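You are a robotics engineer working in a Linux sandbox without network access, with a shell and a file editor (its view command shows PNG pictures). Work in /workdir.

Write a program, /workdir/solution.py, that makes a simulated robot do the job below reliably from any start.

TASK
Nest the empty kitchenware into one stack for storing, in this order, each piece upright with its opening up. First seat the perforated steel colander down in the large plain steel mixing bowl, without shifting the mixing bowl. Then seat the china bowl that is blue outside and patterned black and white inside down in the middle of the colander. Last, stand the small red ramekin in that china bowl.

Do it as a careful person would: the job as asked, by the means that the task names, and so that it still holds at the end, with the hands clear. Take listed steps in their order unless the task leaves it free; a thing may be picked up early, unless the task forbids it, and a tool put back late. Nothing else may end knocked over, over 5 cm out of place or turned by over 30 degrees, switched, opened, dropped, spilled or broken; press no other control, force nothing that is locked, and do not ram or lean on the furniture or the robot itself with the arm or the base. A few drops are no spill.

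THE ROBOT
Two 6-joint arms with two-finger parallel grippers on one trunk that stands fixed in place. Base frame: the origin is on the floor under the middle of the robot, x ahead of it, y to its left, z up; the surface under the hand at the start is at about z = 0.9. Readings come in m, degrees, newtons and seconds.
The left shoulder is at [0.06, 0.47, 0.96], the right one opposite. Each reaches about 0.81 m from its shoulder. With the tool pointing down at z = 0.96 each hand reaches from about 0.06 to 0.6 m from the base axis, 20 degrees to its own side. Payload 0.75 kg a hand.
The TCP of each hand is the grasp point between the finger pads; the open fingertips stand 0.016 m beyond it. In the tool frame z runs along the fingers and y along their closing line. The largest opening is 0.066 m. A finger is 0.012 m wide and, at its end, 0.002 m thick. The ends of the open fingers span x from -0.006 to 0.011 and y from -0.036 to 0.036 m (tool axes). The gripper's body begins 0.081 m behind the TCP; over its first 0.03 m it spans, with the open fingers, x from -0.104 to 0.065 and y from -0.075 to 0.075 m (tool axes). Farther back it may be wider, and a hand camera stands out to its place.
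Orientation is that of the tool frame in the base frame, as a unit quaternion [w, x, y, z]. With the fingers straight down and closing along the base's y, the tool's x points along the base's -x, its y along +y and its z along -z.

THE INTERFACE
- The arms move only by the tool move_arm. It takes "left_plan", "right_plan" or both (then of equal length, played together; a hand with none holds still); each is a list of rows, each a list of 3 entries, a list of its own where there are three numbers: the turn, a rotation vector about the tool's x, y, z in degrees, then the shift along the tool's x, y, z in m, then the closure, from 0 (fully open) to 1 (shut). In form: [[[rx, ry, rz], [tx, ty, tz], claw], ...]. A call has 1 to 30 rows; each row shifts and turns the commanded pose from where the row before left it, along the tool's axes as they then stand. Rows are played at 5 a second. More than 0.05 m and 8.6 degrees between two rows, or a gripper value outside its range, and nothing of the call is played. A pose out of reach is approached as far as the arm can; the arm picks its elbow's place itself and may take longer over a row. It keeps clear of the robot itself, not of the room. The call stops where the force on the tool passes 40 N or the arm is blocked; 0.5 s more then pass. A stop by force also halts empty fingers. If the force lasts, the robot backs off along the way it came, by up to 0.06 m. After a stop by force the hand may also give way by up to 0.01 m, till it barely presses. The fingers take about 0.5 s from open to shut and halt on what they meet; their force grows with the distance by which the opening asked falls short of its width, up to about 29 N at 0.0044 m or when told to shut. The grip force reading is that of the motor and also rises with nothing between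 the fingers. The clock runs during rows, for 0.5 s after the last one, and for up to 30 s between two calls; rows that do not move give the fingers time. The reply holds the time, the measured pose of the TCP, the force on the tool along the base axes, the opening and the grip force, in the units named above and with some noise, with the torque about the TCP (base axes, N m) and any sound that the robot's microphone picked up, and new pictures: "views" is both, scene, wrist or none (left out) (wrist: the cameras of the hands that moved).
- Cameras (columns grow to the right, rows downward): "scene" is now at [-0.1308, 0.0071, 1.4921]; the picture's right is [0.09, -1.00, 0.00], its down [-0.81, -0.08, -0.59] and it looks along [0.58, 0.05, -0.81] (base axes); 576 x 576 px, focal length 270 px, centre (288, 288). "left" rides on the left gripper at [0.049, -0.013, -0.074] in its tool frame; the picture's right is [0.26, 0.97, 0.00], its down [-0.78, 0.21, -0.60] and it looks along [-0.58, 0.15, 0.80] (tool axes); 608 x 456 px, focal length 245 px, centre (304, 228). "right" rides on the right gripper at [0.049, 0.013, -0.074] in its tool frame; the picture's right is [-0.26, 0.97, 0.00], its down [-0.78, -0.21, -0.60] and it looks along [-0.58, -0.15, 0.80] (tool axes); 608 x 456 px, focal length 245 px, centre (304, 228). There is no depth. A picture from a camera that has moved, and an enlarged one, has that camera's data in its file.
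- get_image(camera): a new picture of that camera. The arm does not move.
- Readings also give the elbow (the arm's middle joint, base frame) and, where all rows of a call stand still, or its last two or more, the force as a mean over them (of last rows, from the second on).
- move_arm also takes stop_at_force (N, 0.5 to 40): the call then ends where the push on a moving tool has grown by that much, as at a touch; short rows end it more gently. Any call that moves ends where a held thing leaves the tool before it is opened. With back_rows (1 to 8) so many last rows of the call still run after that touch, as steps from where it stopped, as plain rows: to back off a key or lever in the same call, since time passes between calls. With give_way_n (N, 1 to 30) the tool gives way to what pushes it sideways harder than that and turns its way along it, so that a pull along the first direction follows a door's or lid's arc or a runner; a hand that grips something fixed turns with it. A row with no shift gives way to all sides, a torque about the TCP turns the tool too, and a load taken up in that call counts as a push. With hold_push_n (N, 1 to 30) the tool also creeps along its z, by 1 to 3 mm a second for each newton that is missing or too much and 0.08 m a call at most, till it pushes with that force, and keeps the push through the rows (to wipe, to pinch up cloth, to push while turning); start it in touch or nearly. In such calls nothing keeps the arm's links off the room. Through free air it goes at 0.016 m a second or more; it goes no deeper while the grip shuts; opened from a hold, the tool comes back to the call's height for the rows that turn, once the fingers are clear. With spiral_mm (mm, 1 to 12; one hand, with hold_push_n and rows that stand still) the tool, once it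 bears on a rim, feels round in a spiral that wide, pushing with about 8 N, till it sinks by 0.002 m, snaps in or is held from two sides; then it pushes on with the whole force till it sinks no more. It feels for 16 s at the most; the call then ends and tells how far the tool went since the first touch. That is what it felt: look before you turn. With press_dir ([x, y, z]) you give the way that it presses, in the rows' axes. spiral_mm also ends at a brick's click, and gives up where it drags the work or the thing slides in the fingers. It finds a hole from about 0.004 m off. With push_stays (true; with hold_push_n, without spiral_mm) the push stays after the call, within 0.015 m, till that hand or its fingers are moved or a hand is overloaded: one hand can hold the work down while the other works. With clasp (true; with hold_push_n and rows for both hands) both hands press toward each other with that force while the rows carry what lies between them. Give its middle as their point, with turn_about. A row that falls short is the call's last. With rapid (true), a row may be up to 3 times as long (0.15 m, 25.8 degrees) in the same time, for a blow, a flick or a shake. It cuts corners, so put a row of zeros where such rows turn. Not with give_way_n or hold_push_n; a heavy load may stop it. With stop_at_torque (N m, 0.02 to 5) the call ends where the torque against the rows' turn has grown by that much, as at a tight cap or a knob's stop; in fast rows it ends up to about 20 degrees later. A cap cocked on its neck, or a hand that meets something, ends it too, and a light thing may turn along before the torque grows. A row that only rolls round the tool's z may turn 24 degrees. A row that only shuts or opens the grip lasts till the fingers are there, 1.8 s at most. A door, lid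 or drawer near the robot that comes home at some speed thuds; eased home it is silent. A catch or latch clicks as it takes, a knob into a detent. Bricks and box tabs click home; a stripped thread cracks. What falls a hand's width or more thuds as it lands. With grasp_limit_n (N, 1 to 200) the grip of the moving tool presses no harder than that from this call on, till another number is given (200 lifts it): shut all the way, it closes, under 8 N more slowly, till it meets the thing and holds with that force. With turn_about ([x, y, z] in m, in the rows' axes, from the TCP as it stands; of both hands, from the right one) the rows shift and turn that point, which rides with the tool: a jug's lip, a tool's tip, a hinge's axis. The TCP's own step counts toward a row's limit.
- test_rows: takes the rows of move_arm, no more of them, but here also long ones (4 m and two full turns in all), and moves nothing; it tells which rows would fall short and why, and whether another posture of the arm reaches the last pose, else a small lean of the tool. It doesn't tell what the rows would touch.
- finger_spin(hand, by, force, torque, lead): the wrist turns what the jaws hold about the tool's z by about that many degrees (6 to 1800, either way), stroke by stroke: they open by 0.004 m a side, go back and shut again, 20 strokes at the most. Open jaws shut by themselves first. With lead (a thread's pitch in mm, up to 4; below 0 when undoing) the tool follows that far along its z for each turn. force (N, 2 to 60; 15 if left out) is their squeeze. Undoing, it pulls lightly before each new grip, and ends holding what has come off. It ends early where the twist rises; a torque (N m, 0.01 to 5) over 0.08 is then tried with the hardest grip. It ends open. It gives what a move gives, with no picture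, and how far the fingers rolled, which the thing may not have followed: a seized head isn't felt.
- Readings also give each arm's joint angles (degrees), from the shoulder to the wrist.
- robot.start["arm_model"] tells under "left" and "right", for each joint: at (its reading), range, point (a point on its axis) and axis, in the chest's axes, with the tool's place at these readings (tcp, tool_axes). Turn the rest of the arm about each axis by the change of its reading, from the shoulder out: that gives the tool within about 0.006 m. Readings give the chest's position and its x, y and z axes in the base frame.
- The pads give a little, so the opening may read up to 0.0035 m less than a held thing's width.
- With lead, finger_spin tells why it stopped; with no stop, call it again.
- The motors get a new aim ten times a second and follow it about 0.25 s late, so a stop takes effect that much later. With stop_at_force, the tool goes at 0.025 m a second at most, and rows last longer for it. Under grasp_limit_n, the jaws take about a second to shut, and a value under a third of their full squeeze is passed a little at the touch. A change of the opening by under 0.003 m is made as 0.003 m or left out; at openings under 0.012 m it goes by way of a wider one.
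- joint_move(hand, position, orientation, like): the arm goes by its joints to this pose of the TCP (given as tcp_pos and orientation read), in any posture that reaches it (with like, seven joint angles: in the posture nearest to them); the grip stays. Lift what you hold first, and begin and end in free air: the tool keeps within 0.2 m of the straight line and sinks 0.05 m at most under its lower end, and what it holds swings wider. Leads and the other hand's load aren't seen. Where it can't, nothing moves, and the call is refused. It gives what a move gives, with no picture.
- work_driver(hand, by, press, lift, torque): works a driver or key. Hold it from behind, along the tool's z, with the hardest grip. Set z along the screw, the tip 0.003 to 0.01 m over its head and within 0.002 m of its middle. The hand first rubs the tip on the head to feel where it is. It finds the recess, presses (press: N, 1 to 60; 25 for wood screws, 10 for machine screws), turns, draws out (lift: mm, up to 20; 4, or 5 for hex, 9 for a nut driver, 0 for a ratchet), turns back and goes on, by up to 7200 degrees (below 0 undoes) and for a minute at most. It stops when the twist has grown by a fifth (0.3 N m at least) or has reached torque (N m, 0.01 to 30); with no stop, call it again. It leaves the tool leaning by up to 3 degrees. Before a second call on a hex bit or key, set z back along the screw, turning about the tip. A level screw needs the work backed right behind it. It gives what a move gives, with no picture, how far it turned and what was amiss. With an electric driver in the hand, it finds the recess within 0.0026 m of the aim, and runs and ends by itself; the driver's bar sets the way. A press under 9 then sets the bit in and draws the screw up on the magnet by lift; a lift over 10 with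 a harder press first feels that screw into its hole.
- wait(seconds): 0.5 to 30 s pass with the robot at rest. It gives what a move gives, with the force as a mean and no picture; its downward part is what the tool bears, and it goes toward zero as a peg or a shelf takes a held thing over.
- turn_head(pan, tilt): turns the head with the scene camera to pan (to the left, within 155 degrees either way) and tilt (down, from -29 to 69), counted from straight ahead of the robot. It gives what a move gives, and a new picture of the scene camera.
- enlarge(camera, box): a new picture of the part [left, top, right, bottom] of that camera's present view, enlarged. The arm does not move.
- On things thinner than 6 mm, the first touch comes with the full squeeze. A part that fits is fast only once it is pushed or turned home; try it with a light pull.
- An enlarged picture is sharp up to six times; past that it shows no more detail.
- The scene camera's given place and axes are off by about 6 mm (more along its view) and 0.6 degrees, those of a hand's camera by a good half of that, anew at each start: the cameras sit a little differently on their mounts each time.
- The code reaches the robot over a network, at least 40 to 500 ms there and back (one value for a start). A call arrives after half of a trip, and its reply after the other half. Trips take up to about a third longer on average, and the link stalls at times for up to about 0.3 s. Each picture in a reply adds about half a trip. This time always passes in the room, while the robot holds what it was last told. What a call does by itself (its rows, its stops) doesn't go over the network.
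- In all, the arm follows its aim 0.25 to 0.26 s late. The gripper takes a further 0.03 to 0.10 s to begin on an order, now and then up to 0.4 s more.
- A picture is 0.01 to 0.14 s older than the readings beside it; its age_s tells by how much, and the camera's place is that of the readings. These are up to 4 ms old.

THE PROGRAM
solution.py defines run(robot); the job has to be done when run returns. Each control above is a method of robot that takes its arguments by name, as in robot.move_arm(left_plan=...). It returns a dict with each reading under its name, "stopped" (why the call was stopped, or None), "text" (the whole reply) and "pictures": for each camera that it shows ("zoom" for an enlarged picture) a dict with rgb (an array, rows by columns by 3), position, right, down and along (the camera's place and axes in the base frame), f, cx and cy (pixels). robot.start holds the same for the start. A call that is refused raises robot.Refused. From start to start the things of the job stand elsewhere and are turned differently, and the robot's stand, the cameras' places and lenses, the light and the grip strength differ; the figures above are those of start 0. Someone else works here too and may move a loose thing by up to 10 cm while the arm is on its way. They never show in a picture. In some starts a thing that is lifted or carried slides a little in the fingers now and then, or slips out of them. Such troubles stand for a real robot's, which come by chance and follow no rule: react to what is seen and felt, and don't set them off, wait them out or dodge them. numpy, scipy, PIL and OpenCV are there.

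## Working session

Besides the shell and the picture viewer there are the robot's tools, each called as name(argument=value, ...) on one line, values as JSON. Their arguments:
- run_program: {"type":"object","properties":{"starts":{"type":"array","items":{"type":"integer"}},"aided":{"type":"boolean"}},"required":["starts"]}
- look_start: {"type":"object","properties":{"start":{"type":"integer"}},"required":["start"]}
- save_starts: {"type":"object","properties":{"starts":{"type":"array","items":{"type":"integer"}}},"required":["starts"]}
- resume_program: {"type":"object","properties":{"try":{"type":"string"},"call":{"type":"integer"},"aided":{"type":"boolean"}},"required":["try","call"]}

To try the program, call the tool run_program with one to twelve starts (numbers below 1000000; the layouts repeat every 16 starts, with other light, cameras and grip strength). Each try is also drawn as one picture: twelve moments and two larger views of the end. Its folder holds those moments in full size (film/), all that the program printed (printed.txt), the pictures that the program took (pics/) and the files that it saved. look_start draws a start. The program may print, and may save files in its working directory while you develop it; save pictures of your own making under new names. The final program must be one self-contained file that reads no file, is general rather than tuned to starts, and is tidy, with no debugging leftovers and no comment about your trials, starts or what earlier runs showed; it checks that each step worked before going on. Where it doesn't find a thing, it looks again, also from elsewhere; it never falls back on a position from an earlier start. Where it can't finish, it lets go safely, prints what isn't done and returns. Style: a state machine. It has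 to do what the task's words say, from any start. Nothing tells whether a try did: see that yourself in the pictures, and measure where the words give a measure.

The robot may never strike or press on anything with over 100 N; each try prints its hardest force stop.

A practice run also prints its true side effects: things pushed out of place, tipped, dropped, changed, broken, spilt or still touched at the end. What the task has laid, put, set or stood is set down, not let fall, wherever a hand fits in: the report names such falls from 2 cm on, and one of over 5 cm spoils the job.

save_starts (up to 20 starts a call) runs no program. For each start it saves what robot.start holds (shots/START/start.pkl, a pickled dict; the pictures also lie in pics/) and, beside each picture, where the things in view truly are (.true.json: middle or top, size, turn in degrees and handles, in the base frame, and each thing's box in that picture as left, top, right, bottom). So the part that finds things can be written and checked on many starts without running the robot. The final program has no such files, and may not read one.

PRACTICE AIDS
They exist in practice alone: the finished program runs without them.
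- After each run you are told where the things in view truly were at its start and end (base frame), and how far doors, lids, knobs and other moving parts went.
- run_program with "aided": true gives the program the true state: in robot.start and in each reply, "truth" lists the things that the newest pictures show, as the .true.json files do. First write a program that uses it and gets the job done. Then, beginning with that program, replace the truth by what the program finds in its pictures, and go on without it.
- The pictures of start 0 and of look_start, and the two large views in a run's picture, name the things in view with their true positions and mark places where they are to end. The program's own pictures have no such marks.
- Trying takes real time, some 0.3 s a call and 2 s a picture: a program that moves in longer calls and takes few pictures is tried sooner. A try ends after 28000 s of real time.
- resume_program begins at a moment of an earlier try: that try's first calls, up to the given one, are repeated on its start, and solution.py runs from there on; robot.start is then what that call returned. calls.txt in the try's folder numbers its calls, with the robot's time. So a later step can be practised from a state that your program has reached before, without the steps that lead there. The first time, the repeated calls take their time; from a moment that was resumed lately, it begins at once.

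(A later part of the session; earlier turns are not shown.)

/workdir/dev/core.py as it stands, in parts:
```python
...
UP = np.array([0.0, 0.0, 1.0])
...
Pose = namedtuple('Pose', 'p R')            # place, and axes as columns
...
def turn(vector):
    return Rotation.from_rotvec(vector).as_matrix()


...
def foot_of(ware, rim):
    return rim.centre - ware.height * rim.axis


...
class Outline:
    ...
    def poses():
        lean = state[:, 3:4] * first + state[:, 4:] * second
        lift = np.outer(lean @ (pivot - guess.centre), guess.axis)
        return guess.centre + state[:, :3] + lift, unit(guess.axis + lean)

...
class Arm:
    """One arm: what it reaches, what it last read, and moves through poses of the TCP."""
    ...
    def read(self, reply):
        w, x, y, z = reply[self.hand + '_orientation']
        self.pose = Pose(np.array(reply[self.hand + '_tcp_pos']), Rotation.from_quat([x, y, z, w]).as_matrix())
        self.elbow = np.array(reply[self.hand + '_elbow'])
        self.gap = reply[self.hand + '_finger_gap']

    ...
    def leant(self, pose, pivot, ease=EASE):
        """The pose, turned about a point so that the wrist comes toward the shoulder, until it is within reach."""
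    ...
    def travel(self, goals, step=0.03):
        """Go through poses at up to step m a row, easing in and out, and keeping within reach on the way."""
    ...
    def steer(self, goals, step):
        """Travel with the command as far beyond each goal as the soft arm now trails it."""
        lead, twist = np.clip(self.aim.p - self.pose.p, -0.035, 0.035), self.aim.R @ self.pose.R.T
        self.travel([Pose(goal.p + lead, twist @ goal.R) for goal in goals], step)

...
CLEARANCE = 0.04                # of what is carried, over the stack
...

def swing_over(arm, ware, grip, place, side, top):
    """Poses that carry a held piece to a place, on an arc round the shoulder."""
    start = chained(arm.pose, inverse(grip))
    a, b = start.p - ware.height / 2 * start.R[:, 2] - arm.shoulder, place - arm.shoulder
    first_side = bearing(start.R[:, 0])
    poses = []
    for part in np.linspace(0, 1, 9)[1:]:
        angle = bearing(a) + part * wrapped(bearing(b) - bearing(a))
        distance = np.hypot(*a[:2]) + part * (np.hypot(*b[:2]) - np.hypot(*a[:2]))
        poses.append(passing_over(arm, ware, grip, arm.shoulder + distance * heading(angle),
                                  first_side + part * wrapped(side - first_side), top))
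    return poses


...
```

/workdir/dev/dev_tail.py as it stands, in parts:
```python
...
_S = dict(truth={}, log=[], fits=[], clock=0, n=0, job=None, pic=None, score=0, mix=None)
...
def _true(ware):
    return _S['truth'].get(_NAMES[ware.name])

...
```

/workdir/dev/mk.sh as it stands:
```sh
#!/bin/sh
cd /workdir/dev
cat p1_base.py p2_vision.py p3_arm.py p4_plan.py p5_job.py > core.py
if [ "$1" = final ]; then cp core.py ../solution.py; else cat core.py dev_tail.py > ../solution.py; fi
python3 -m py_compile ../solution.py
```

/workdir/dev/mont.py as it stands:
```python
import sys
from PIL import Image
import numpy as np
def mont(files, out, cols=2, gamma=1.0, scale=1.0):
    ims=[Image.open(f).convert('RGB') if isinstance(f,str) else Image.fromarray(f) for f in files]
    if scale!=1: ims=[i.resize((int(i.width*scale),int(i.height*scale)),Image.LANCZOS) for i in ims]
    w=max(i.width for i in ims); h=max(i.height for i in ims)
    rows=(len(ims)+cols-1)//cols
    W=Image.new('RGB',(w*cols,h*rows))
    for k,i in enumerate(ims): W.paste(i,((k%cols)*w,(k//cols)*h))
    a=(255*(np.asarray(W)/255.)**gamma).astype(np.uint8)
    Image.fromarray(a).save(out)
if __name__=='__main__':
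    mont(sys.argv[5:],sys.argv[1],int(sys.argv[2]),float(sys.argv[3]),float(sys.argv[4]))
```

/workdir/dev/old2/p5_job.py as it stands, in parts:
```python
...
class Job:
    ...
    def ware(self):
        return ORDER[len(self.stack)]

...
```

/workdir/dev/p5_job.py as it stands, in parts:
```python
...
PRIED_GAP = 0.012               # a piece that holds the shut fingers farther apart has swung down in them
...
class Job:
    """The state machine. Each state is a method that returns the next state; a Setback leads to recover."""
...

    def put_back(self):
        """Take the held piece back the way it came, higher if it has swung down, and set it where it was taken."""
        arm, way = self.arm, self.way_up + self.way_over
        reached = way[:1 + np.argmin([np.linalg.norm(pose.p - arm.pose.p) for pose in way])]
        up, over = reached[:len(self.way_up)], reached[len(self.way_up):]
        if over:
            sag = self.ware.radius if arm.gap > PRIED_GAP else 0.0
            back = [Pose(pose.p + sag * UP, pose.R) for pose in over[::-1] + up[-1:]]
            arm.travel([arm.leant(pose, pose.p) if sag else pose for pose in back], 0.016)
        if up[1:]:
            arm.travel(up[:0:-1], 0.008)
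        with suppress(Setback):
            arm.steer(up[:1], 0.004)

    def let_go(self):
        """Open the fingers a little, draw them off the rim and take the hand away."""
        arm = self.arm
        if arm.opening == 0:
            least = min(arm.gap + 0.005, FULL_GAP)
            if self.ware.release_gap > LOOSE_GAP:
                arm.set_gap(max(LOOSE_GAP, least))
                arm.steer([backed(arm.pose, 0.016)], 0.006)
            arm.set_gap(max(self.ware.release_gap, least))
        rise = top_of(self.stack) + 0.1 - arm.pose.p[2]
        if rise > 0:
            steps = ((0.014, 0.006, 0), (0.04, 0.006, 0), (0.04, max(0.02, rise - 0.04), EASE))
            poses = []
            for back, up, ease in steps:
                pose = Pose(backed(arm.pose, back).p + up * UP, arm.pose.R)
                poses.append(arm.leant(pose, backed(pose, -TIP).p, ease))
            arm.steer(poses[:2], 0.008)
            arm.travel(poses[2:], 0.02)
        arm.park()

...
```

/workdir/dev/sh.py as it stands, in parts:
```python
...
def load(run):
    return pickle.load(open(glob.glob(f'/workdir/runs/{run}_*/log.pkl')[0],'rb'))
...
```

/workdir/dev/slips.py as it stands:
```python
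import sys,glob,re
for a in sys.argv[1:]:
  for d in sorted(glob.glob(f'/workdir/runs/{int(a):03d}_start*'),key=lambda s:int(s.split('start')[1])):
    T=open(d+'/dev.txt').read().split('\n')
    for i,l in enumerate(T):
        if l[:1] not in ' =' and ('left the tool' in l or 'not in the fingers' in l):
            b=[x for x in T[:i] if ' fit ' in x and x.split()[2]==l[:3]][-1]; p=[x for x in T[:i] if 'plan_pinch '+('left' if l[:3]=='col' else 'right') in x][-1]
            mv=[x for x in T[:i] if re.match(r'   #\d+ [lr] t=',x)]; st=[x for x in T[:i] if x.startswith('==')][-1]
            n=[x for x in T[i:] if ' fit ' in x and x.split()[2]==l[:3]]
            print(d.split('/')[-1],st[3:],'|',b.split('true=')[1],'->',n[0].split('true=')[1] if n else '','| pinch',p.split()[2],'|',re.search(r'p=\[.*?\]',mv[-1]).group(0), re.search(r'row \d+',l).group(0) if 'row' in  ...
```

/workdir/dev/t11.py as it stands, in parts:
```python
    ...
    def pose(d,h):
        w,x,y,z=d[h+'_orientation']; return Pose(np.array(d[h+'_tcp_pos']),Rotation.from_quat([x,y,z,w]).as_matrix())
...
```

```bash
cd /workdir/dev && python3 slips.py 5 6 7 8 9 10 11 12 13 14 15 16 22 2>&1 | cut -c1-200 | tail -60; sed -n 138,175p ../runs/022_start205/dev.txt | cut -c1-200
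```

```text
007_start6 lift ramekin t=113.9 | [ 668. -308.  923.] tilt 0 -> [ 616. -241.  923.] tilt 0 | pinch 145 | p=[ 631.5 -290.9 1092.3] row 16
007_start8 grasp ramekin t=133.0 | [ 644. -270.  923.] tilt 0 -> [ 731. -311.  923.] tilt 0 | pinch 174 | p=[ 600.  -272.6  931.4] 
008_start22 lift colander t=29.4 | [410. 180. 962.] tilt 0 -> [271. 291. 962.] tilt 0 | pinch 140 | p=[ 318.6  259.2 1166.6] row 13
008_start22 lift ramekin t=201.5 | [ 668. -308.  923.] tilt 0 -> [ 527. -270.  923.] tilt 0 | pinch 155 | p=[ 551.9 -318.  1099.1] row 16
008_start22 lift ramekin t=245.1 | [ 527. -270.  923.] tilt 0 -> [ 502. -291.  923.] tilt 0 | pinch -132 | p=[ 500.3 -319.4 1019.8] row 8
008_start22 carry ramekin t=462.5 | [ 503. -300. 1095.] tilt 3 ->  | pinch -148 | p=[ 445.8 -265.5 1139.5] row 5
009_start17 lift colander t=21.0 | [410. 230. 962.] tilt 0 -> [149. 237. 919.] tilt 53 | pinch 144 | p=[ 316.1  305.7 1165.5] row 13
009_start17 grasp colander t=159.2 | [149. 235. 919.] tilt 53 -> [149. 235. 919.] tilt 53 | pinch 174 | p=[ 492.9  664.6 1013. ] 
009_start17 grasp colander t=188.5 | [149. 235. 919.] tilt 53 -> [149. 235. 919.] tilt 53 | pinch 174 | p=[ 492.   664.3 1011. ] 
009_start21 lift ramekin t=114.8 | [ 603. -296.  923.] tilt 0 -> [ 523. -306.  923.] tilt 0 | pinch -162 | p=[ 537.7 -321.  1051.5] row 11
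009_start29 lift china bowl t=69.1 | [ 379. -328.  937.] tilt 0 -> [ 257. -372.  937.] tilt 0 | pinch -156 | p=[ 299.8 -371.6 1122.6] row 13
009_start29 lift ramekin t=156.8 | [ 568. -256.  923.] tilt 0 -> [ 552. -265.  923.] tilt 0 | pinch -157 | p=[ 532.5 -275.9 1023.5] row 8
009_start34 put_back china bowl t=88.3 | [449.  50. 971.] tilt 1 -> [449.  50. 971.] tilt 1 | pinch -148 | p=[ 374.3   14.8 1133.9] row 1
009_start54 grasp china bowl t=71.3 | [ 368. -430.  937.] tilt 0 -> [ 393. -381.  937.] tilt 0 | pinch -172 | p=[ 275.1 -450.2  955.1] 
010_start6 grasp china bowl t=72.4 | [ 368. -430.  937.] tilt 0 -> [ 377. -380.  937.] tilt 0 | pinch -98 | p=[ 341.3 -516.3  957.1] 
010_start29 put_back china bowl t=80.5 | [374. -19. 983.] tilt 19 -> [374. -19. 983.] tilt 19 | pinch -86 | p=[ 313.1  -43.2 1133.3] row 1
011_start17 grasp china bowl t=71.1 | [ 350. -428.  938.] tilt 0 -> [ 408. -382.  937.] tilt 0 | pinch -99 | p=[ 329.  -525.   971.5] 
011_start22 lift ramekin t=178.4 | [ 668. -308.  923.] tilt 0 -> [ 657. -316.  923.] tilt 0 | pinch 155 | p=[ 613.  -301.7  977.9] row 6
011_start39 grasp colander t=21.8 | [460. 230. 962.] tilt 0 -> [499. 142. 962.] tilt 0 | pinch 120 | p=[ 401.2  329.3 1012.6] 
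011_start72 lower china bowl t=87.7 | [ 388.  -60. 1092.] tilt 4 -> [403. -51. 971.] tilt 3 | pinch -88 | p=[ 351.4 -102.2 1095.7] row 7
012_start39 grasp colander t=21.6 | [460. 230. 962.] tilt 0 -> [539. 179. 962.] tilt 0 | pinch 120 | p=[ 401.5  329.  1009.7] 
012_start106 grasp colander t=20.1 | [410. 230. 962.] tilt 0 -> [463. 219. 962.] tilt 0 | pinch 120 | p=[ 353.8  327.4 1007.5] 
012_start109 grasp china bowl t=74.5 | [ 379. -328.  937.] tilt 0 -> [ 346. -383.  937.] tilt 0 | pinch -87 | p=[ 385.2 -420.3  956.7] 
013_start29 lift ramekin t=144.9 | [ 568. -256.  923.] tilt 0 -> [ 547. -260.  923.] tilt 0 | pinch -157 | p=[ 530.6 -278.8 1024.8] row 8
013_start29 lift ramekin t=181.8 | [ 547. -260.  923.] tilt 0 -> [ 458. -294.  923.] tilt 0 | pinch -156 | p=[ 503.3 -284.4 1080.6] row 13
014_start29 lift ramekin t=142.2 | [ 568. -256.  923.] tilt 0 -> [ 562. -262.  923.] tilt 0 | pinch -157 | p=[ 530.4 -277.7 1008. ] row 7
014_start29 lift ramekin t=179.7 | [ 562. -262.  923.] tilt 0 -> [ 551. -265.  923.] tilt 0 | pinch -157 | p=[ 526.  -280.6 1015.1] row 8
015_start100 grasp colander t=17.3 | [424. 349. 962.] tilt 0 -> [507. 370. 962.] tilt 0 | pinch 102 | p=[393.6 470.7 995.1] 
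015_start102 lift colander t=109.2 | [402. 184. 962.] tilt 0 -> [313. 331. 962.] tilt 0 | pinch 119 | p=[ 338.1  284.4 1170.2] row 14
Traceback (most recent call last):
  File "/workdir/dev/slips.py", line 4, in <module>
    T=open(d+'/dev.txt').read().split('\n')
      ~~~~^^^^^^^^^^^^^^
FileNotFoundError: [Errno 2] No such file or directory: '/workdir/runs/016_start1000/dev.txt'
china bowl: a move ended early: stopped in row 11 (right hand): the held thing left the tool; the commanded pose is now the measured one
== recover china bowl t=153.2
   #91 r t=155.6 p=[ 334.2 -581.8 1082.4] lag=[-0.1 -0.1 -0.1] F=2 gap=14.0 over=-96 
   #92 r t=158.0 p=[ 327.8 -590.5 1126.4] lag=[-1.7  1.2 -0.5] F=17 gap=14.0 over=-66 
   #93 r t=159.5 p=[ 327.4 -590.1 1142.8] lag=[-2.   1.7 -0.5] F=17 gap=14.0 over=-55 
   #94 r t=161.9 p=[ 304.3 -469.7 1158. ] lag=[ 4.3  0.4 -2.2] F=13 gap=14.0 over=-43 
   #95 l t=165.1 p=[ 295.8  468.2 1164.7] lag=[-4.2 -1.7  4.5] F=6 gap=65.9 over=-43 
== locate china bowl t=165.1
   #97 fit chi s s=0.40 FAIL move=[  6.5 -19.8  21.8] axis=[-3.7 -1.5] err=[ 47.9 525.5  56.3] true=[ 351. -545.  937.] tilt 0
   #97 fit chi s s=0.43 FAIL move=[ -8.1 -30.5  17.9] axis=[-13.8  -9.1] err=[ 39.9 519.7  54. ] true=[ 351. -545.  937.] tilt 0
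   #99 fit chi s s=0.99 move=[-1.7  5.3  2.8] axis=[-0.1 -0.1] err=[-12.7   5.3   3.3] true=[ 351. -545.  937.] tilt 0
      colour_match 0.78
      plan_pinch right -144 [r 90 d 25 [16. -0.]] gap 0.046 cost 19.6
== sight_stack china bowl t=168.5
   #101 fit col s s=0.79 move=[ 0.   0.  -0.2] axis=[3.4 0.7] err=[-8.6  0.6 -0.8] true=[401.  -1. 974.] tilt 3
   #102 l t=175.9 p=[ 227.5  232.6 1318.3] lag=[-4.4  2.8  3.8] F=22 gap=65.9 over=-16 
   #103 fit col l s=0.71 move=[22.   3.   8.3] axis=[0.1 0.8] err=[17.1  3.5  7.6] true=[401.  -1. 974.] tilt 3
   #104 fit col l s=0.80 move=[23.4  2.4  8.2] axis=[1.1 0.8] err=[17.4  2.9  7.5] true=[401.  -1. 974.] tilt 3
== approach china bowl t=175.9
   #105 r t=180.9 p=[ 253.1 -607.2 1032.4] lag=[ 1.2 -1.2 -0.7] F=11 gap=46.0 over=-134 
== close_in china bowl t=180.9
   #106 fit chi r s=0.94 move=[ 3.7 -5.5 -4.4] axis=[-0.4  1.1] err=[-6.4 -3.8 -3.9] true=[ 351. -545.  937.] tilt 0
   #107 r t=183.8 p=[ 269.  -601.4  973.9] lag=[ 0.5 -1.1  4.5] F=8 gap=46.0 over=-188 
   #108 r t=185.7 p=[ 272.2 -599.9  961.1] lag=[ 1.2 -0.7  4.6] F=8 gap=46.0 over=-194 
== grasp china bowl t=185.7
   #109 r t=187.9 p=[ 273.2 -599.8  960.9] lag=[ 2.2 -0.6  4.4] F=8 gap=8.2 over=-194 
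== lift china bowl t=187.9
   #110 r t=191.9 p=[ 270.4 -600.4 1142. ] lag=[-3.1 -0.2 -3.3] F=19 gap=7.4 over=-70 
   #111 fit chi r s=0.53 move=[ 0.4 -0.5 11.4] axis=[-7.4  0.4] err=[ 3.8 -7.4 15.5] true=[ 345. -542. 1110.] tilt 5
== carry china bowl t=191.9
      plan_seating side 0 tip 10 foot [ 0.  -0.   6.4] now [ -36.9 -548.9  152.3] grip [r 91 d 27 [10.  5.]] read [r 91 d 32 [10.  5.]]
   #112 r t=199.2 p=[ 334.8  -78.1 1129.1] lag=[ -1.9  -1.6 -11.2] F=29 gap=7.4 over=-16 
   #113 fit chi r s=0.68 move=[ 0.4  1.6 -7.2] axis=[6.7 5.9] err=[ 0.2  3.3 -1.9] true=[ 381.   -9. 1090.] tilt 11
== lower china bowl t=199.2
   #114 fit chi sl s=0.78 move=[-5.4 -3.4 -4. ] axis=[9.3 6.3] err=[-7.4  0.1 -1.3] true=[ 382.   -9. 1090.] tilt 11
   #114 fit col sl s=0.77 move=[-0.3 -0.1  0.1] axis=[3.5 0.7] err=[-8.9  0.5 -0.5] true=[401.  -1. 974.] tilt 3
      plan_seating side 0 tip 11 foot [ 0.  -0.  12.1] now [-21.4 -12.4 105.9] grip [r 91 d 25 [20.  1.]] read [r 86 d 27 [22. -1.]]
   #116 r t=203.2 p=[ 350.3  -59.  1075. ] lag=[-0.1 -0.9 -6. ] F=6 gap=7.4 over=-32 
```

```bash
cd /workdir/dev && cat exp_resume.py; cat exp_pry.py; ls ../runs/022_start205 ../runs/022_start205/pics | head -30; sed -n 60,75p ../runs/022_start205/calls.txt | cut -c1-160
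```

```text
_PICK = None
def _preset(job, spy):
    arm = job.arms[1]; arm.opening = 0.0
    print('POSE', arm.pose.p.tolist(), turn_vector(arm.pose.R).tolist(), arm.gap)
    job.head.face(*HEAD_POSES[0])
    def tr(w): return Rim(np.array(_true(w)['centre']) + w.height / 2 * UP, UP)
    seen = fit_rim([job.head.zoom(rim_points(COLANDER, tr(COLANDER)), 0.03)], COLANDER, tr(COLANDER), 0.01, 2.0)
    job.stack = [Standing(MIXING_BOWL, Rim(np.r_[seen.centre[:2], 1.025], UP)), Standing(COLANDER, seen)]
    job.ware, job.rim, job.setbacks, job.arm = CHINA_BOWL, Rim(np.array([.331, -.352, .975]), UP), 0, arm
    job.pinch = plan_pinch(arm, CHINA_BOWL, job.rim, None, job.stack)
    job.grip = job.read_grip = job.pinch.grip
    job.witnesses = [job.head]
    if _PICK is None:
        job.way_up = [arm.pose]; job.survey = job.lift
    else:
        now = arm.pose; arm.pose = Pose(np.array(_PICK[0]), turn(np.array(_PICK[1])))
        job.way_up = [arm.pose] + rise_over(arm, CHINA_BOWL, job.grip, job.stack); arm.pose = now
        arm.aim = job.way_up[-1]
        if _OVER:
            arm.pose = job.way_up[-1]; job.way_over = swing_over(arm, CHINA_BOWL, job.grip, job.seat.centre, job.seating().side, top_of(job.stack)); arm.pose = now
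        job.survey = job.check_hold
_OVER = False

_carry = Job.carry
def _c(self):
    nxt = None
    if self.ware is CHINA_BOWL and not _S.get('pried'):
        _S['pried'] = True
        self.side = self.seating().side
        self.way_over = swing_over(self.arm, self.ware, self.read_grip, self.seat.centre, self.side, top_of(self.stack))
        self.arm.travel(self.way_over, 0.022)
        arm = self.arm; h = arm.hand + '_plan'
        for lim in (12, 11, 10, 9, 8, 7, 6):
            arm.read(self.robot.move_arm(**{h: [arm.row(arm.aim)] * 3}, grasp_limit_n=lim))
            if arm.gap > 0.013 or arm.gap < 0.001: break
        arm.read(self.robot.move_arm(**{h: [arm.row(arm.aim)] * 2}, grasp_limit_n=14))
        try: self.feel()
        except Setback: _S['restore'] = True; raise
        finally: pass
        self.robot.move_arm(**{h: [arm.row(arm.aim)]}, grasp_limit_n=200)
        return self.lower
    return _carry(self)
Job.carry = _c
_lg = Job.let_go
def _l(self):
    if _S.pop('restore', None):
        self.robot.move_arm(**{self.arm.hand + '_plan': [self.arm.row(self.arm.aim)]}, grasp_limit_n=200)
    _lg(self)
Job.let_go = _l
../runs/022_start205:
calls.txt
dev.txt
film
film.png
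log.pkl
pics
printed.txt
solution.py

../runs/022_start205/pics:
000_left.json
000_left.png
000_right.json
000_right.png
000_scene.json
000_scene.png
001_scene.json
001_scene.png
002_zoom.json
002_zoom.png
003_zoom.json
003_zoom.png
004_scene.json
004_scene.png
005_zoom.json
005_zoom.png
006_scene.json
006_scene.png
007_zoom.json
60 95.2 s get_image
61 95.7 s enlarge
62 98.7 s move_arm
63 99.0 s get_image
64 101.7 s move_arm
65 103.2 s move_arm
66 105.2 s move_arm
67 109.2 s move_arm
68 113.3 s move_arm
69 115.2 s move_arm
70 117.1 s move_arm
71 119.1 s move_arm
72 121.5 s move_arm
73 123.3 s move_arm
74 125.1 s move_arm
75 128.2 s move_arm
```

```bash
cd /workdir/dev && cat > exp_replay.py <<'EOF'

# ---- replay the logged replies up to call _N of the try _TRY, then go on with the robot
import glob as _glob
from PIL import Image as _Image
class _Replay:
    def __init__(s, robot):
        s._r = robot; s.Refused = robot.Refused; s.k = 0
        d = '/workdir/runs/' + _TRY
        s.log = _pk.load(open(d + '/log.pkl', 'rb'))['log']
        s.files = sorted(f for f in _glob.glob(d + '/pics/*.png') if '/000_' not in f)
        s.start = dict(s.log[0], pictures={})
    def __getattr__(s, name):
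        def f(**kw):
            s.k += 1
            if s.k > _N: return getattr(s._r, name)(**kw)
            d = dict(s.log[s.k]); assert d['call'] == name, (s.k, name, d['call'])
            d['pictures'] = {c: dict(p, rgb=np.asarray(_Image.open(s.files.pop(0)).convert('RGB'))) for c, p in d['cams'].items()}
            return d
        return f
_run0 = run
def run(robot):
    _run0(_Replay(robot))
EOF
cat > /tmp/peek.py <<'EOF'
_TRY, _N = '022_start205', 67
_pb = Job.put_back
def _peek(self):
    self.robot.get_image(camera='scene'); t = _true(self.ware); print('PEEK', t['centre'], t['tilt'], t['foot_top_z'], self.arm.pose.p, self.arm.gap)
_play = Arm.play
def _p(self, poses):
    if _S.get('slow'):
        for k in range(0, len(poses), 4):
            try: _play(self, poses[k:k+4])
            finally: _peek(_S['job'])
    else: _play(self, poses)
Arm.play = _p
def _pb2(self):
    _peek(self); _S['slow'] = True
    try: _pb(self)
    finally: _S['slow'] = False
Job.put_back = _pb2
_ss = Job.sight_stack
def _stop(self):
    if _S['n'] > _N: return None
    return _ss(self)
Job.sight_stack = _stop
EOF
python3 - <<'EOF'
import re
p='/workdir/dev/p5_job.py'; s=open(p).read()
old=s[s.index("    def put_back(self):"):s.index("    def let_go(self):")]
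new='''    def put_back(self):
        """Take the held piece back the way it came, and set it where it was taken."""
        arm, way = self.arm, self.way_up + self.way_over
        reached = way[:1 + np.argmin([np.linalg.norm(pose.p - arm.pose.p) for pose in way])]
        up, over = reached[:len(self.way_up)], reached[len(self.way_up):]
        hanging = arm.gap > PRIED_GAP
        if over:
            back = [Pose(pose.p + hanging * self.ware.radius * UP, pose.R) for pose in over[::-1] + up[-1:]]
            arm.travel([arm.leant(pose, pose.p) if hanging else pose for pose in back], 0.016)
        if hanging:
            up = rolling_up(arm, self.ware, up[0], self.rim, self.pinch.outward)
        if up[1:]:
            arm.travel(up[:0:-1], 0.008)
        with suppress(Setback):
            arm.steer(up[:1], 0.004)

'''
s=s.replace(old,new); open(p,'w').write(s)
p='/workdir/dev/p4_plan.py'; s=open(p).read()
s=s.replace('''def swing_over(''','''def rolling_up(arm, ware, pose, rim, outward):
    """Poses from a pinch on a standing piece that tip it over the far edge of its foot, until it hangs."""
    edge = foot_of(ware, rim) - ware.wall[0][0] * outward
    places = [edge + turn(angle * np.cross(outward, UP)) @ (pose.p - edge) for angle in np.radians([0, 10, 25, 40, 55])]
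    places.append(places[-1] + CLEARANCE * UP)
    return [arm.leant(Pose(place, pose.R), place, 0.0) for place in places]


def swing_over(''')
open(p,'w').write(s)
EOF
./mk.sh && cat core.py dev_tail.py exp_replay.py /tmp/peek.py > ../solution.py
```

```text
(no output)
```

resume_program(try="022_start205", call=67, aided=true)

```text
start 205: the program ran to its end; ended at 145 s after 16 calls; force stops 0; side effects: none; picture: runs/023_start205/film.png
truly, at the start (base frame, m): colander middle [0.41, 0.28, 0.962], turned -90.0 degrees; steel mixing bowl middle [0.4, 0.0, 0.962], turned -90.0 degrees; serving bowl middle [0.379, -0.328, 0.937], turned 103.0 degrees; ramekin middle [0.568, -0.256, 0.923], turned -26.0 degrees; pork rind middle [0.555, -0.475, 0.946], turned -72.0 degrees; pork rind middle [0.581, -0.476, 0.957], turned -104.0 degrees; hot plate knob middle [0.57, 0.487, 0.942], turned to -90.0 degrees (shut -90.0, open 90.0); pork rind middle [0.567, -0.46, 0.932], turned -95.0 degrees; pork rind middle [0.581, -0.485, 0.939], turned -68.0 degrees; pork rind middle [0.586, -0.43, 0.934], turned -150.0 degrees; pork rind middle [0.587, -0.517, 0.931], turned -36.0 degrees; pork rind middle [0.6, -0.529, 0.95], turned -49.0 degrees; pork rind middle [0.604, -0.441, 0.945], turned -147.0 degrees; pork rind middle [0.608, -0.417, 0.948], turned -142.0 degrees; pork rind middle [0.604, -0.464, 0.933], turned -166.0 degrees; pork rind middle [0.621, -0.493, 0.958], turned 22.0 degrees
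truly, at the end (base frame, m): colander middle [0.401, -0.001, 0.974], turned -81.0 degrees; steel mixing bowl middle [0.4, -0.001, 0.962], turned -90.0 degrees; serving bowl middle [0.374, -0.437, 0.937], turned 114.0 degrees; ramekin middle [0.568, -0.256, 0.923], turned -26.0 degrees; pork rind middle [0.555, -0.475, 0.946], turned -72.0 degrees; pork rind middle [0.581, -0.476, 0.957], turned -104.0 degrees; hot plate knob middle [0.57, 0.487, 0.942], turned to -90.0 degrees (shut -90.0, open 90.0); pork rind middle [0.581, -0.485, 0.939], turned -68.0 degrees; pork rind middle [0.587, -0.517, 0.931], turned -36.0 degrees; pork rind middle [0.6, -0.529, 0.95], turned -49.0 degrees; pork rind middle [0.604, -0.441, 0.945], turned -147.0 degrees; pork rind middle [0.608, -0.417, 0.948], turned -142.0 degrees; pork rind middle [0.604, -0.464, 0.933], turned -166.0 degrees; pork rind middle [0.621, -0.493, 0.958], turned 22.0 degrees; pork rind middle [0.614, -0.508, 0.941], turned -25.0 degrees; pork rind middle [0.619, -0.48, 0.941], turned 174.0 degrees
truly, parts that move: hot plate knob turns from -90 (shut) to 90 (open) degrees: -90 at the start, -90 to -90 on the way, -90 at the end; left table drawer slides from 0 (shut) to 340 (open) mm: 0 at the start, 0 to 0 on the way, 0 at the end; middle table drawer slides from 0 (shut) to 340 (open) mm: 0 at the start, 0 to 0 on the way, 0 at the end; right table drawer slides from 0 (shut) to 340 (open) mm: 0 at the start, 0 to 0 on the way, 0 at the end
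china bowl: it is not where it was
china bowl: it hangs askew in the fingers
PEEK [0.369, -0.47, 1.047] 51 [0.931, 1.163] [ 0.4 -0.5  1.1] 0.0207
PEEK [0.373, -0.447, 1.028] 51 [0.911, 1.145] [ 0.4 -0.5  1.1] 0.0207
PEEK [0.375, -0.42, 1.013] 51 [0.895, 1.13] [ 0.4 -0.5  1.1] 0.0207
PEEK [0.374, -0.437, 0.938] 0 [0.9, 0.975] [ 0.4 -0.4  1.1] 0.0
china bowl: a move ended early: stopped in row 4 (right hand): the held thing left the tool; the commanded pose is now the measured one
Not done: nesting the china bowl, the ramekin.
```

```bash
cd /workdir/runs/023_start205 && grep -A40 "put_back" dev.txt | cut -c1-200; ls pics | tail -8; cd /workdir/dev; python3 - <<'EOF'
from tools import *
import glob
fs=sorted(glob.glob('/workdir/runs/023_start205/pics/*scene.png'))[-4:]
ims=[cv2.resize(np.asarray(Image.open(f).convert('RGB'))[180:420,336:576],None,fx=2,fy=2,interpolation=cv2.INTER_CUBIC) for f in fs]
mont(ims,'/workdir/pics/a.png',2)
EOF
```

```text
== put_back china bowl t=109.2
   #69 r t=124.8 p=[ 371.8 -490.5 1127.5] lag=[ 4.2 -3.3 -6.5] F=16 gap=20.7 over=-62 
PEEK [0.373, -0.447, 1.028] 51 [0.911, 1.145] [ 0.4 -0.5  1.1] 0.0207
   #71 r t=126.8 p=[ 374.3 -462.2 1111.9] lag=[ 4.5 -3.  -7.7] F=17 gap=20.7 over=-77 
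PEEK [0.375, -0.42, 1.013] 51 [0.895, 1.13] [ 0.4 -0.5  1.1] 0.0207
   #73 r t=129.4 p=[ 374.3 -432.7 1100.1] lag=[ 2.2 -1.4 -5. ] F=1 gap=0.0 over=-91 stopped in row 4 (right hand): the held thing left the tool; the commanded pose is now the measured one
PEEK [0.374, -0.437, 0.938] 0 [0.9, 0.975] [ 0.4 -0.4  1.1] 0.0
china bowl: a move ended early: stopped in row 4 (right hand): the held thing left the tool; the commanded pose is now the measured one
== recover china bowl t=129.4
   #75 r t=131.8 p=[ 374.4 -432.7 1100.1] lag=[0.1 0.  0. ] F=0 gap=14.0 over=-90 
   #76 r t=134.2 p=[ 371.6 -442.  1145.3] lag=[-2.4  0.8  0.5] F=18 gap=14.0 over=-59 
   #77 r t=135.6 p=[ 371.5 -442.5 1159.5] lag=[-2.6  0.3  0.7] F=19 gap=14.0 over=-50 
   #78 r t=137.4 p=[ 304.9 -469.6 1158.6] lag=[ 4.9  0.5 -1.6] F=16 gap=14.0 over=-43 
   #79 l t=140.6 p=[ 296.3  469.  1164.1] lag=[-3.7 -0.9  3.9] F=6 gap=65.9 over=-43 
== locate china bowl t=140.6
   #81 fit chi s s=0.41 FAIL move=[  8.7 -20.4  19.8] axis=[-4.  -1.8] err=[ 27.3 417.   54.4] true=[ 374. -437.  937.] tilt 0
   #81 fit chi s s=0.44 FAIL move=[-23.6 -26.4  32.9] axis=[-12.1  -8.2] err=[  0.4 415.2  68.6] true=[ 374. -437.  937.] tilt 0
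   #83 fit chi s s=0.98 move=[-4.1  2.8  3.8] axis=[ 0.4 -0.1] err=[-13.4   4.9   4.3] true=[ 374. -437.  937.] tilt 0
      colour_match 0.83
      plan_pinch right -118 [r 90 d 25 [16. -0.]] gap 0.046 cost 16.5
Not done: nesting the china bowl, the ramekin.
 END mixing bowl [0.4, -0.001, 0.962] tilt 0 [0.9, 1.025]
 END colander [0.401, -0.001, 0.974] tilt 3 [0.905, 1.043]
 END china bowl [0.374, -0.437, 0.937] tilt 0 [0.9, 0.975]
 END ramekin [0.568, -0.256, 0.923] tilt 0 [0.9, 0.946]
098_scene.json
098_scene.png
099_zoom.json
099_zoom.png
100_scene.json
100_scene.png
101_zoom.json
101_zoom.png
```

View /workdir/pics/a.png

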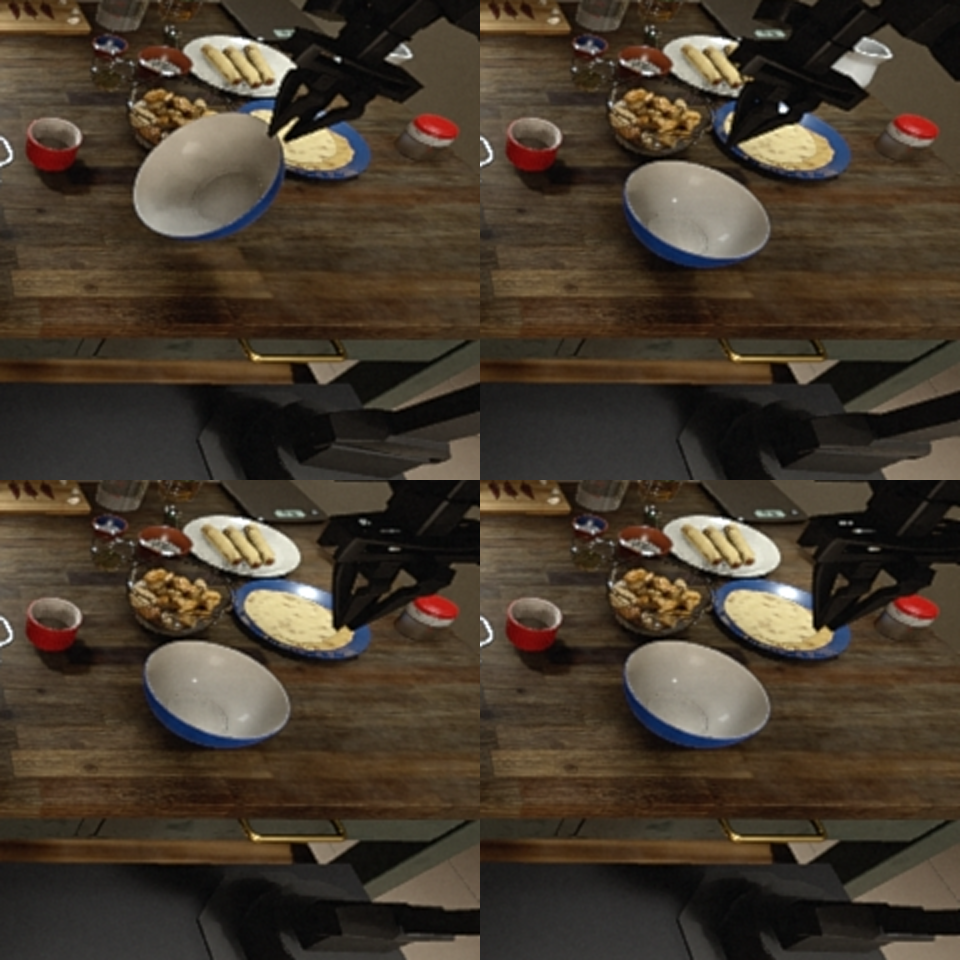

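```bash
cd /workdir/dev && cat > /tmp/peek2.py <<'EOF'
_TRY, _N = '022_start205', 67
_lg = Job.let_go
def _l(self):
    if _S['n'] > _N:
        self.robot.get_image(camera='scene'); t = _true(self.ware); print('PEEK', t['centre'], t['tilt'])
    _lg(self)
Job.let_go = _l
_ss = Job.sight_stack
def _stop(self):
    if _S['n'] > _N: return None
    return _ss(self)
Job.sight_stack = _stop
EOF
cat core.py dev_tail.py exp_replay.py /tmp/peek2.py > ../solution.py
```

```text
(no output)
```

resume_program(try="022_start205", call=67, aided=true)

```text
start 205: the program ran to its end; ended at 145 s after 11 calls; force stops 0; side effects: none; picture: runs/024_start205/film.png
truly, at the start (base frame, m): colander middle [0.41, 0.28, 0.962], turned -90.0 degrees; steel mixing bowl middle [0.4, 0.0, 0.962], turned -90.0 degrees; serving bowl middle [0.379, -0.328, 0.937], turned 103.0 degrees; ramekin middle [0.568, -0.256, 0.923], turned -26.0 degrees; pork rind middle [0.555, -0.475, 0.946], turned -72.0 degrees; pork rind middle [0.581, -0.476, 0.957], turned -104.0 degrees; hot plate knob middle [0.57, 0.487, 0.942], turned to -90.0 degrees (shut -90.0, open 90.0); pork rind middle [0.567, -0.46, 0.932], turned -95.0 degrees; pork rind middle [0.581, -0.485, 0.939], turned -68.0 degrees; pork rind middle [0.586, -0.43, 0.934], turned -150.0 degrees; pork rind middle [0.587, -0.517, 0.931], turned -36.0 degrees; pork rind middle [0.6, -0.529, 0.95], turned -49.0 degrees; pork rind middle [0.604, -0.441, 0.945], turned -147.0 degrees; pork rind middle [0.608, -0.417, 0.948], turned -142.0 degrees; pork rind middle [0.604, -0.464, 0.933], turned -166.0 degrees; pork rind middle [0.621, -0.493, 0.958], turned 22.0 degrees
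truly, at the end (base frame, m): colander middle [0.401, -0.001, 0.974], turned -81.0 degrees; steel mixing bowl middle [0.4, -0.001, 0.962], turned -90.0 degrees; serving bowl middle [0.376, -0.392, 0.937], turned 119.0 degrees; ramekin middle [0.568, -0.256, 0.923], turned -26.0 degrees; pork rind middle [0.555, -0.475, 0.946], turned -72.0 degrees; pork rind middle [0.581, -0.476, 0.957], turned -104.0 degrees; hot plate knob middle [0.57, 0.487, 0.942], turned to -90.0 degrees (shut -90.0, open 90.0); pork rind middle [0.581, -0.485, 0.939], turned -68.0 degrees; pork rind middle [0.587, -0.517, 0.931], turned -36.0 degrees; pork rind middle [0.6, -0.529, 0.95], turned -49.0 degrees; pork rind middle [0.604, -0.441, 0.945], turned -147.0 degrees; pork rind middle [0.608, -0.417, 0.948], turned -142.0 degrees; pork rind middle [0.604, -0.464, 0.933], turned -166.0 degrees; pork rind middle [0.621, -0.493, 0.958], turned 22.0 degrees; pork rind middle [0.614, -0.508, 0.941], turned -25.0 degrees; pork rind middle [0.619, -0.48, 0.941], turned 174.0 degrees
truly, parts that move: hot plate knob turns from -90 (shut) to 90 (open) degrees: -90 at the start, -90 to -90 on the way, -90 at the end; right table drawer slides from 0 (shut) to 340 (open) mm: 0 at the start, 0 to 0 on the way, 0 at the end
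china bowl: it is not where it was
china bowl: it hangs askew in the fingers
china bowl: a move ended early: stopped in row 22 (right hand): the held thing left the tool; the commanded pose is now the measured one
PEEK [0.378, -0.356, 0.957] 42
Not done: nesting the china bowl, the ramekin.
```

```bash
cd /workdir/runs/024_start205 && grep -A12 "put_back" dev.txt | cut -c1-200
```

```text
== put_back china bowl t=109.2
   #68 r t=129.1 p=[ 377.3 -407.1 1061. ] lag=[ 7.9 54.4 38.1] F=2 gap=0.0 over=-139 stopped in row 22 (right hand): the held thing left the tool; the commanded pose is now the measured one
china bowl: a move ended early: stopped in row 22 (right hand): the held thing left the tool; the commanded pose is now the measured one
== recover china bowl t=129.1
PEEK [0.378, -0.356, 0.957] 42
   #70 r t=131.6 p=[ 377.2 -406.6 1061. ] lag=[-0.1  0.5  0. ] F=5 gap=14.0 over=-130 
   #71 r t=134.0 p=[ 374.2 -414.7 1102.4] lag=[-0.7  1.8 -3.4] F=13 gap=14.0 over=-100 
   #72 r t=135.6 p=[ 372.6 -415.5 1143.6] lag=[-2.2  0.5 -0. ] F=17 gap=14.0 over=-75 
   #73 r t=137.4 p=[ 304.8 -469.8 1158.3] lag=[ 4.8  0.3 -1.9] F=16 gap=14.0 over=-43 
   #74 l t=140.6 p=[ 296.5  468.6 1163.8] lag=[-3.5 -1.3  3.6] F=7 gap=65.9 over=-43 
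== locate china bowl t=140.6
   #76 fit chi s s=0.40 FAIL move=[  7.4 -19.9  20.6] axis=[-3.7 -1.2] err=[ 23.9 372.1  55.2] true=[ 376. -392.  937.] tilt 0
   #76 fit chi s s=0.43 FAIL move=[ -9.  -30.4  19. ] axis=[-13.6  -9.2] err=[ 13.9 366.9  55. ] true=[ 376. -392.  937.] tilt 0
```

```bash
cd /workdir/dev && ./mk.sh
```

```text
(no output)
```

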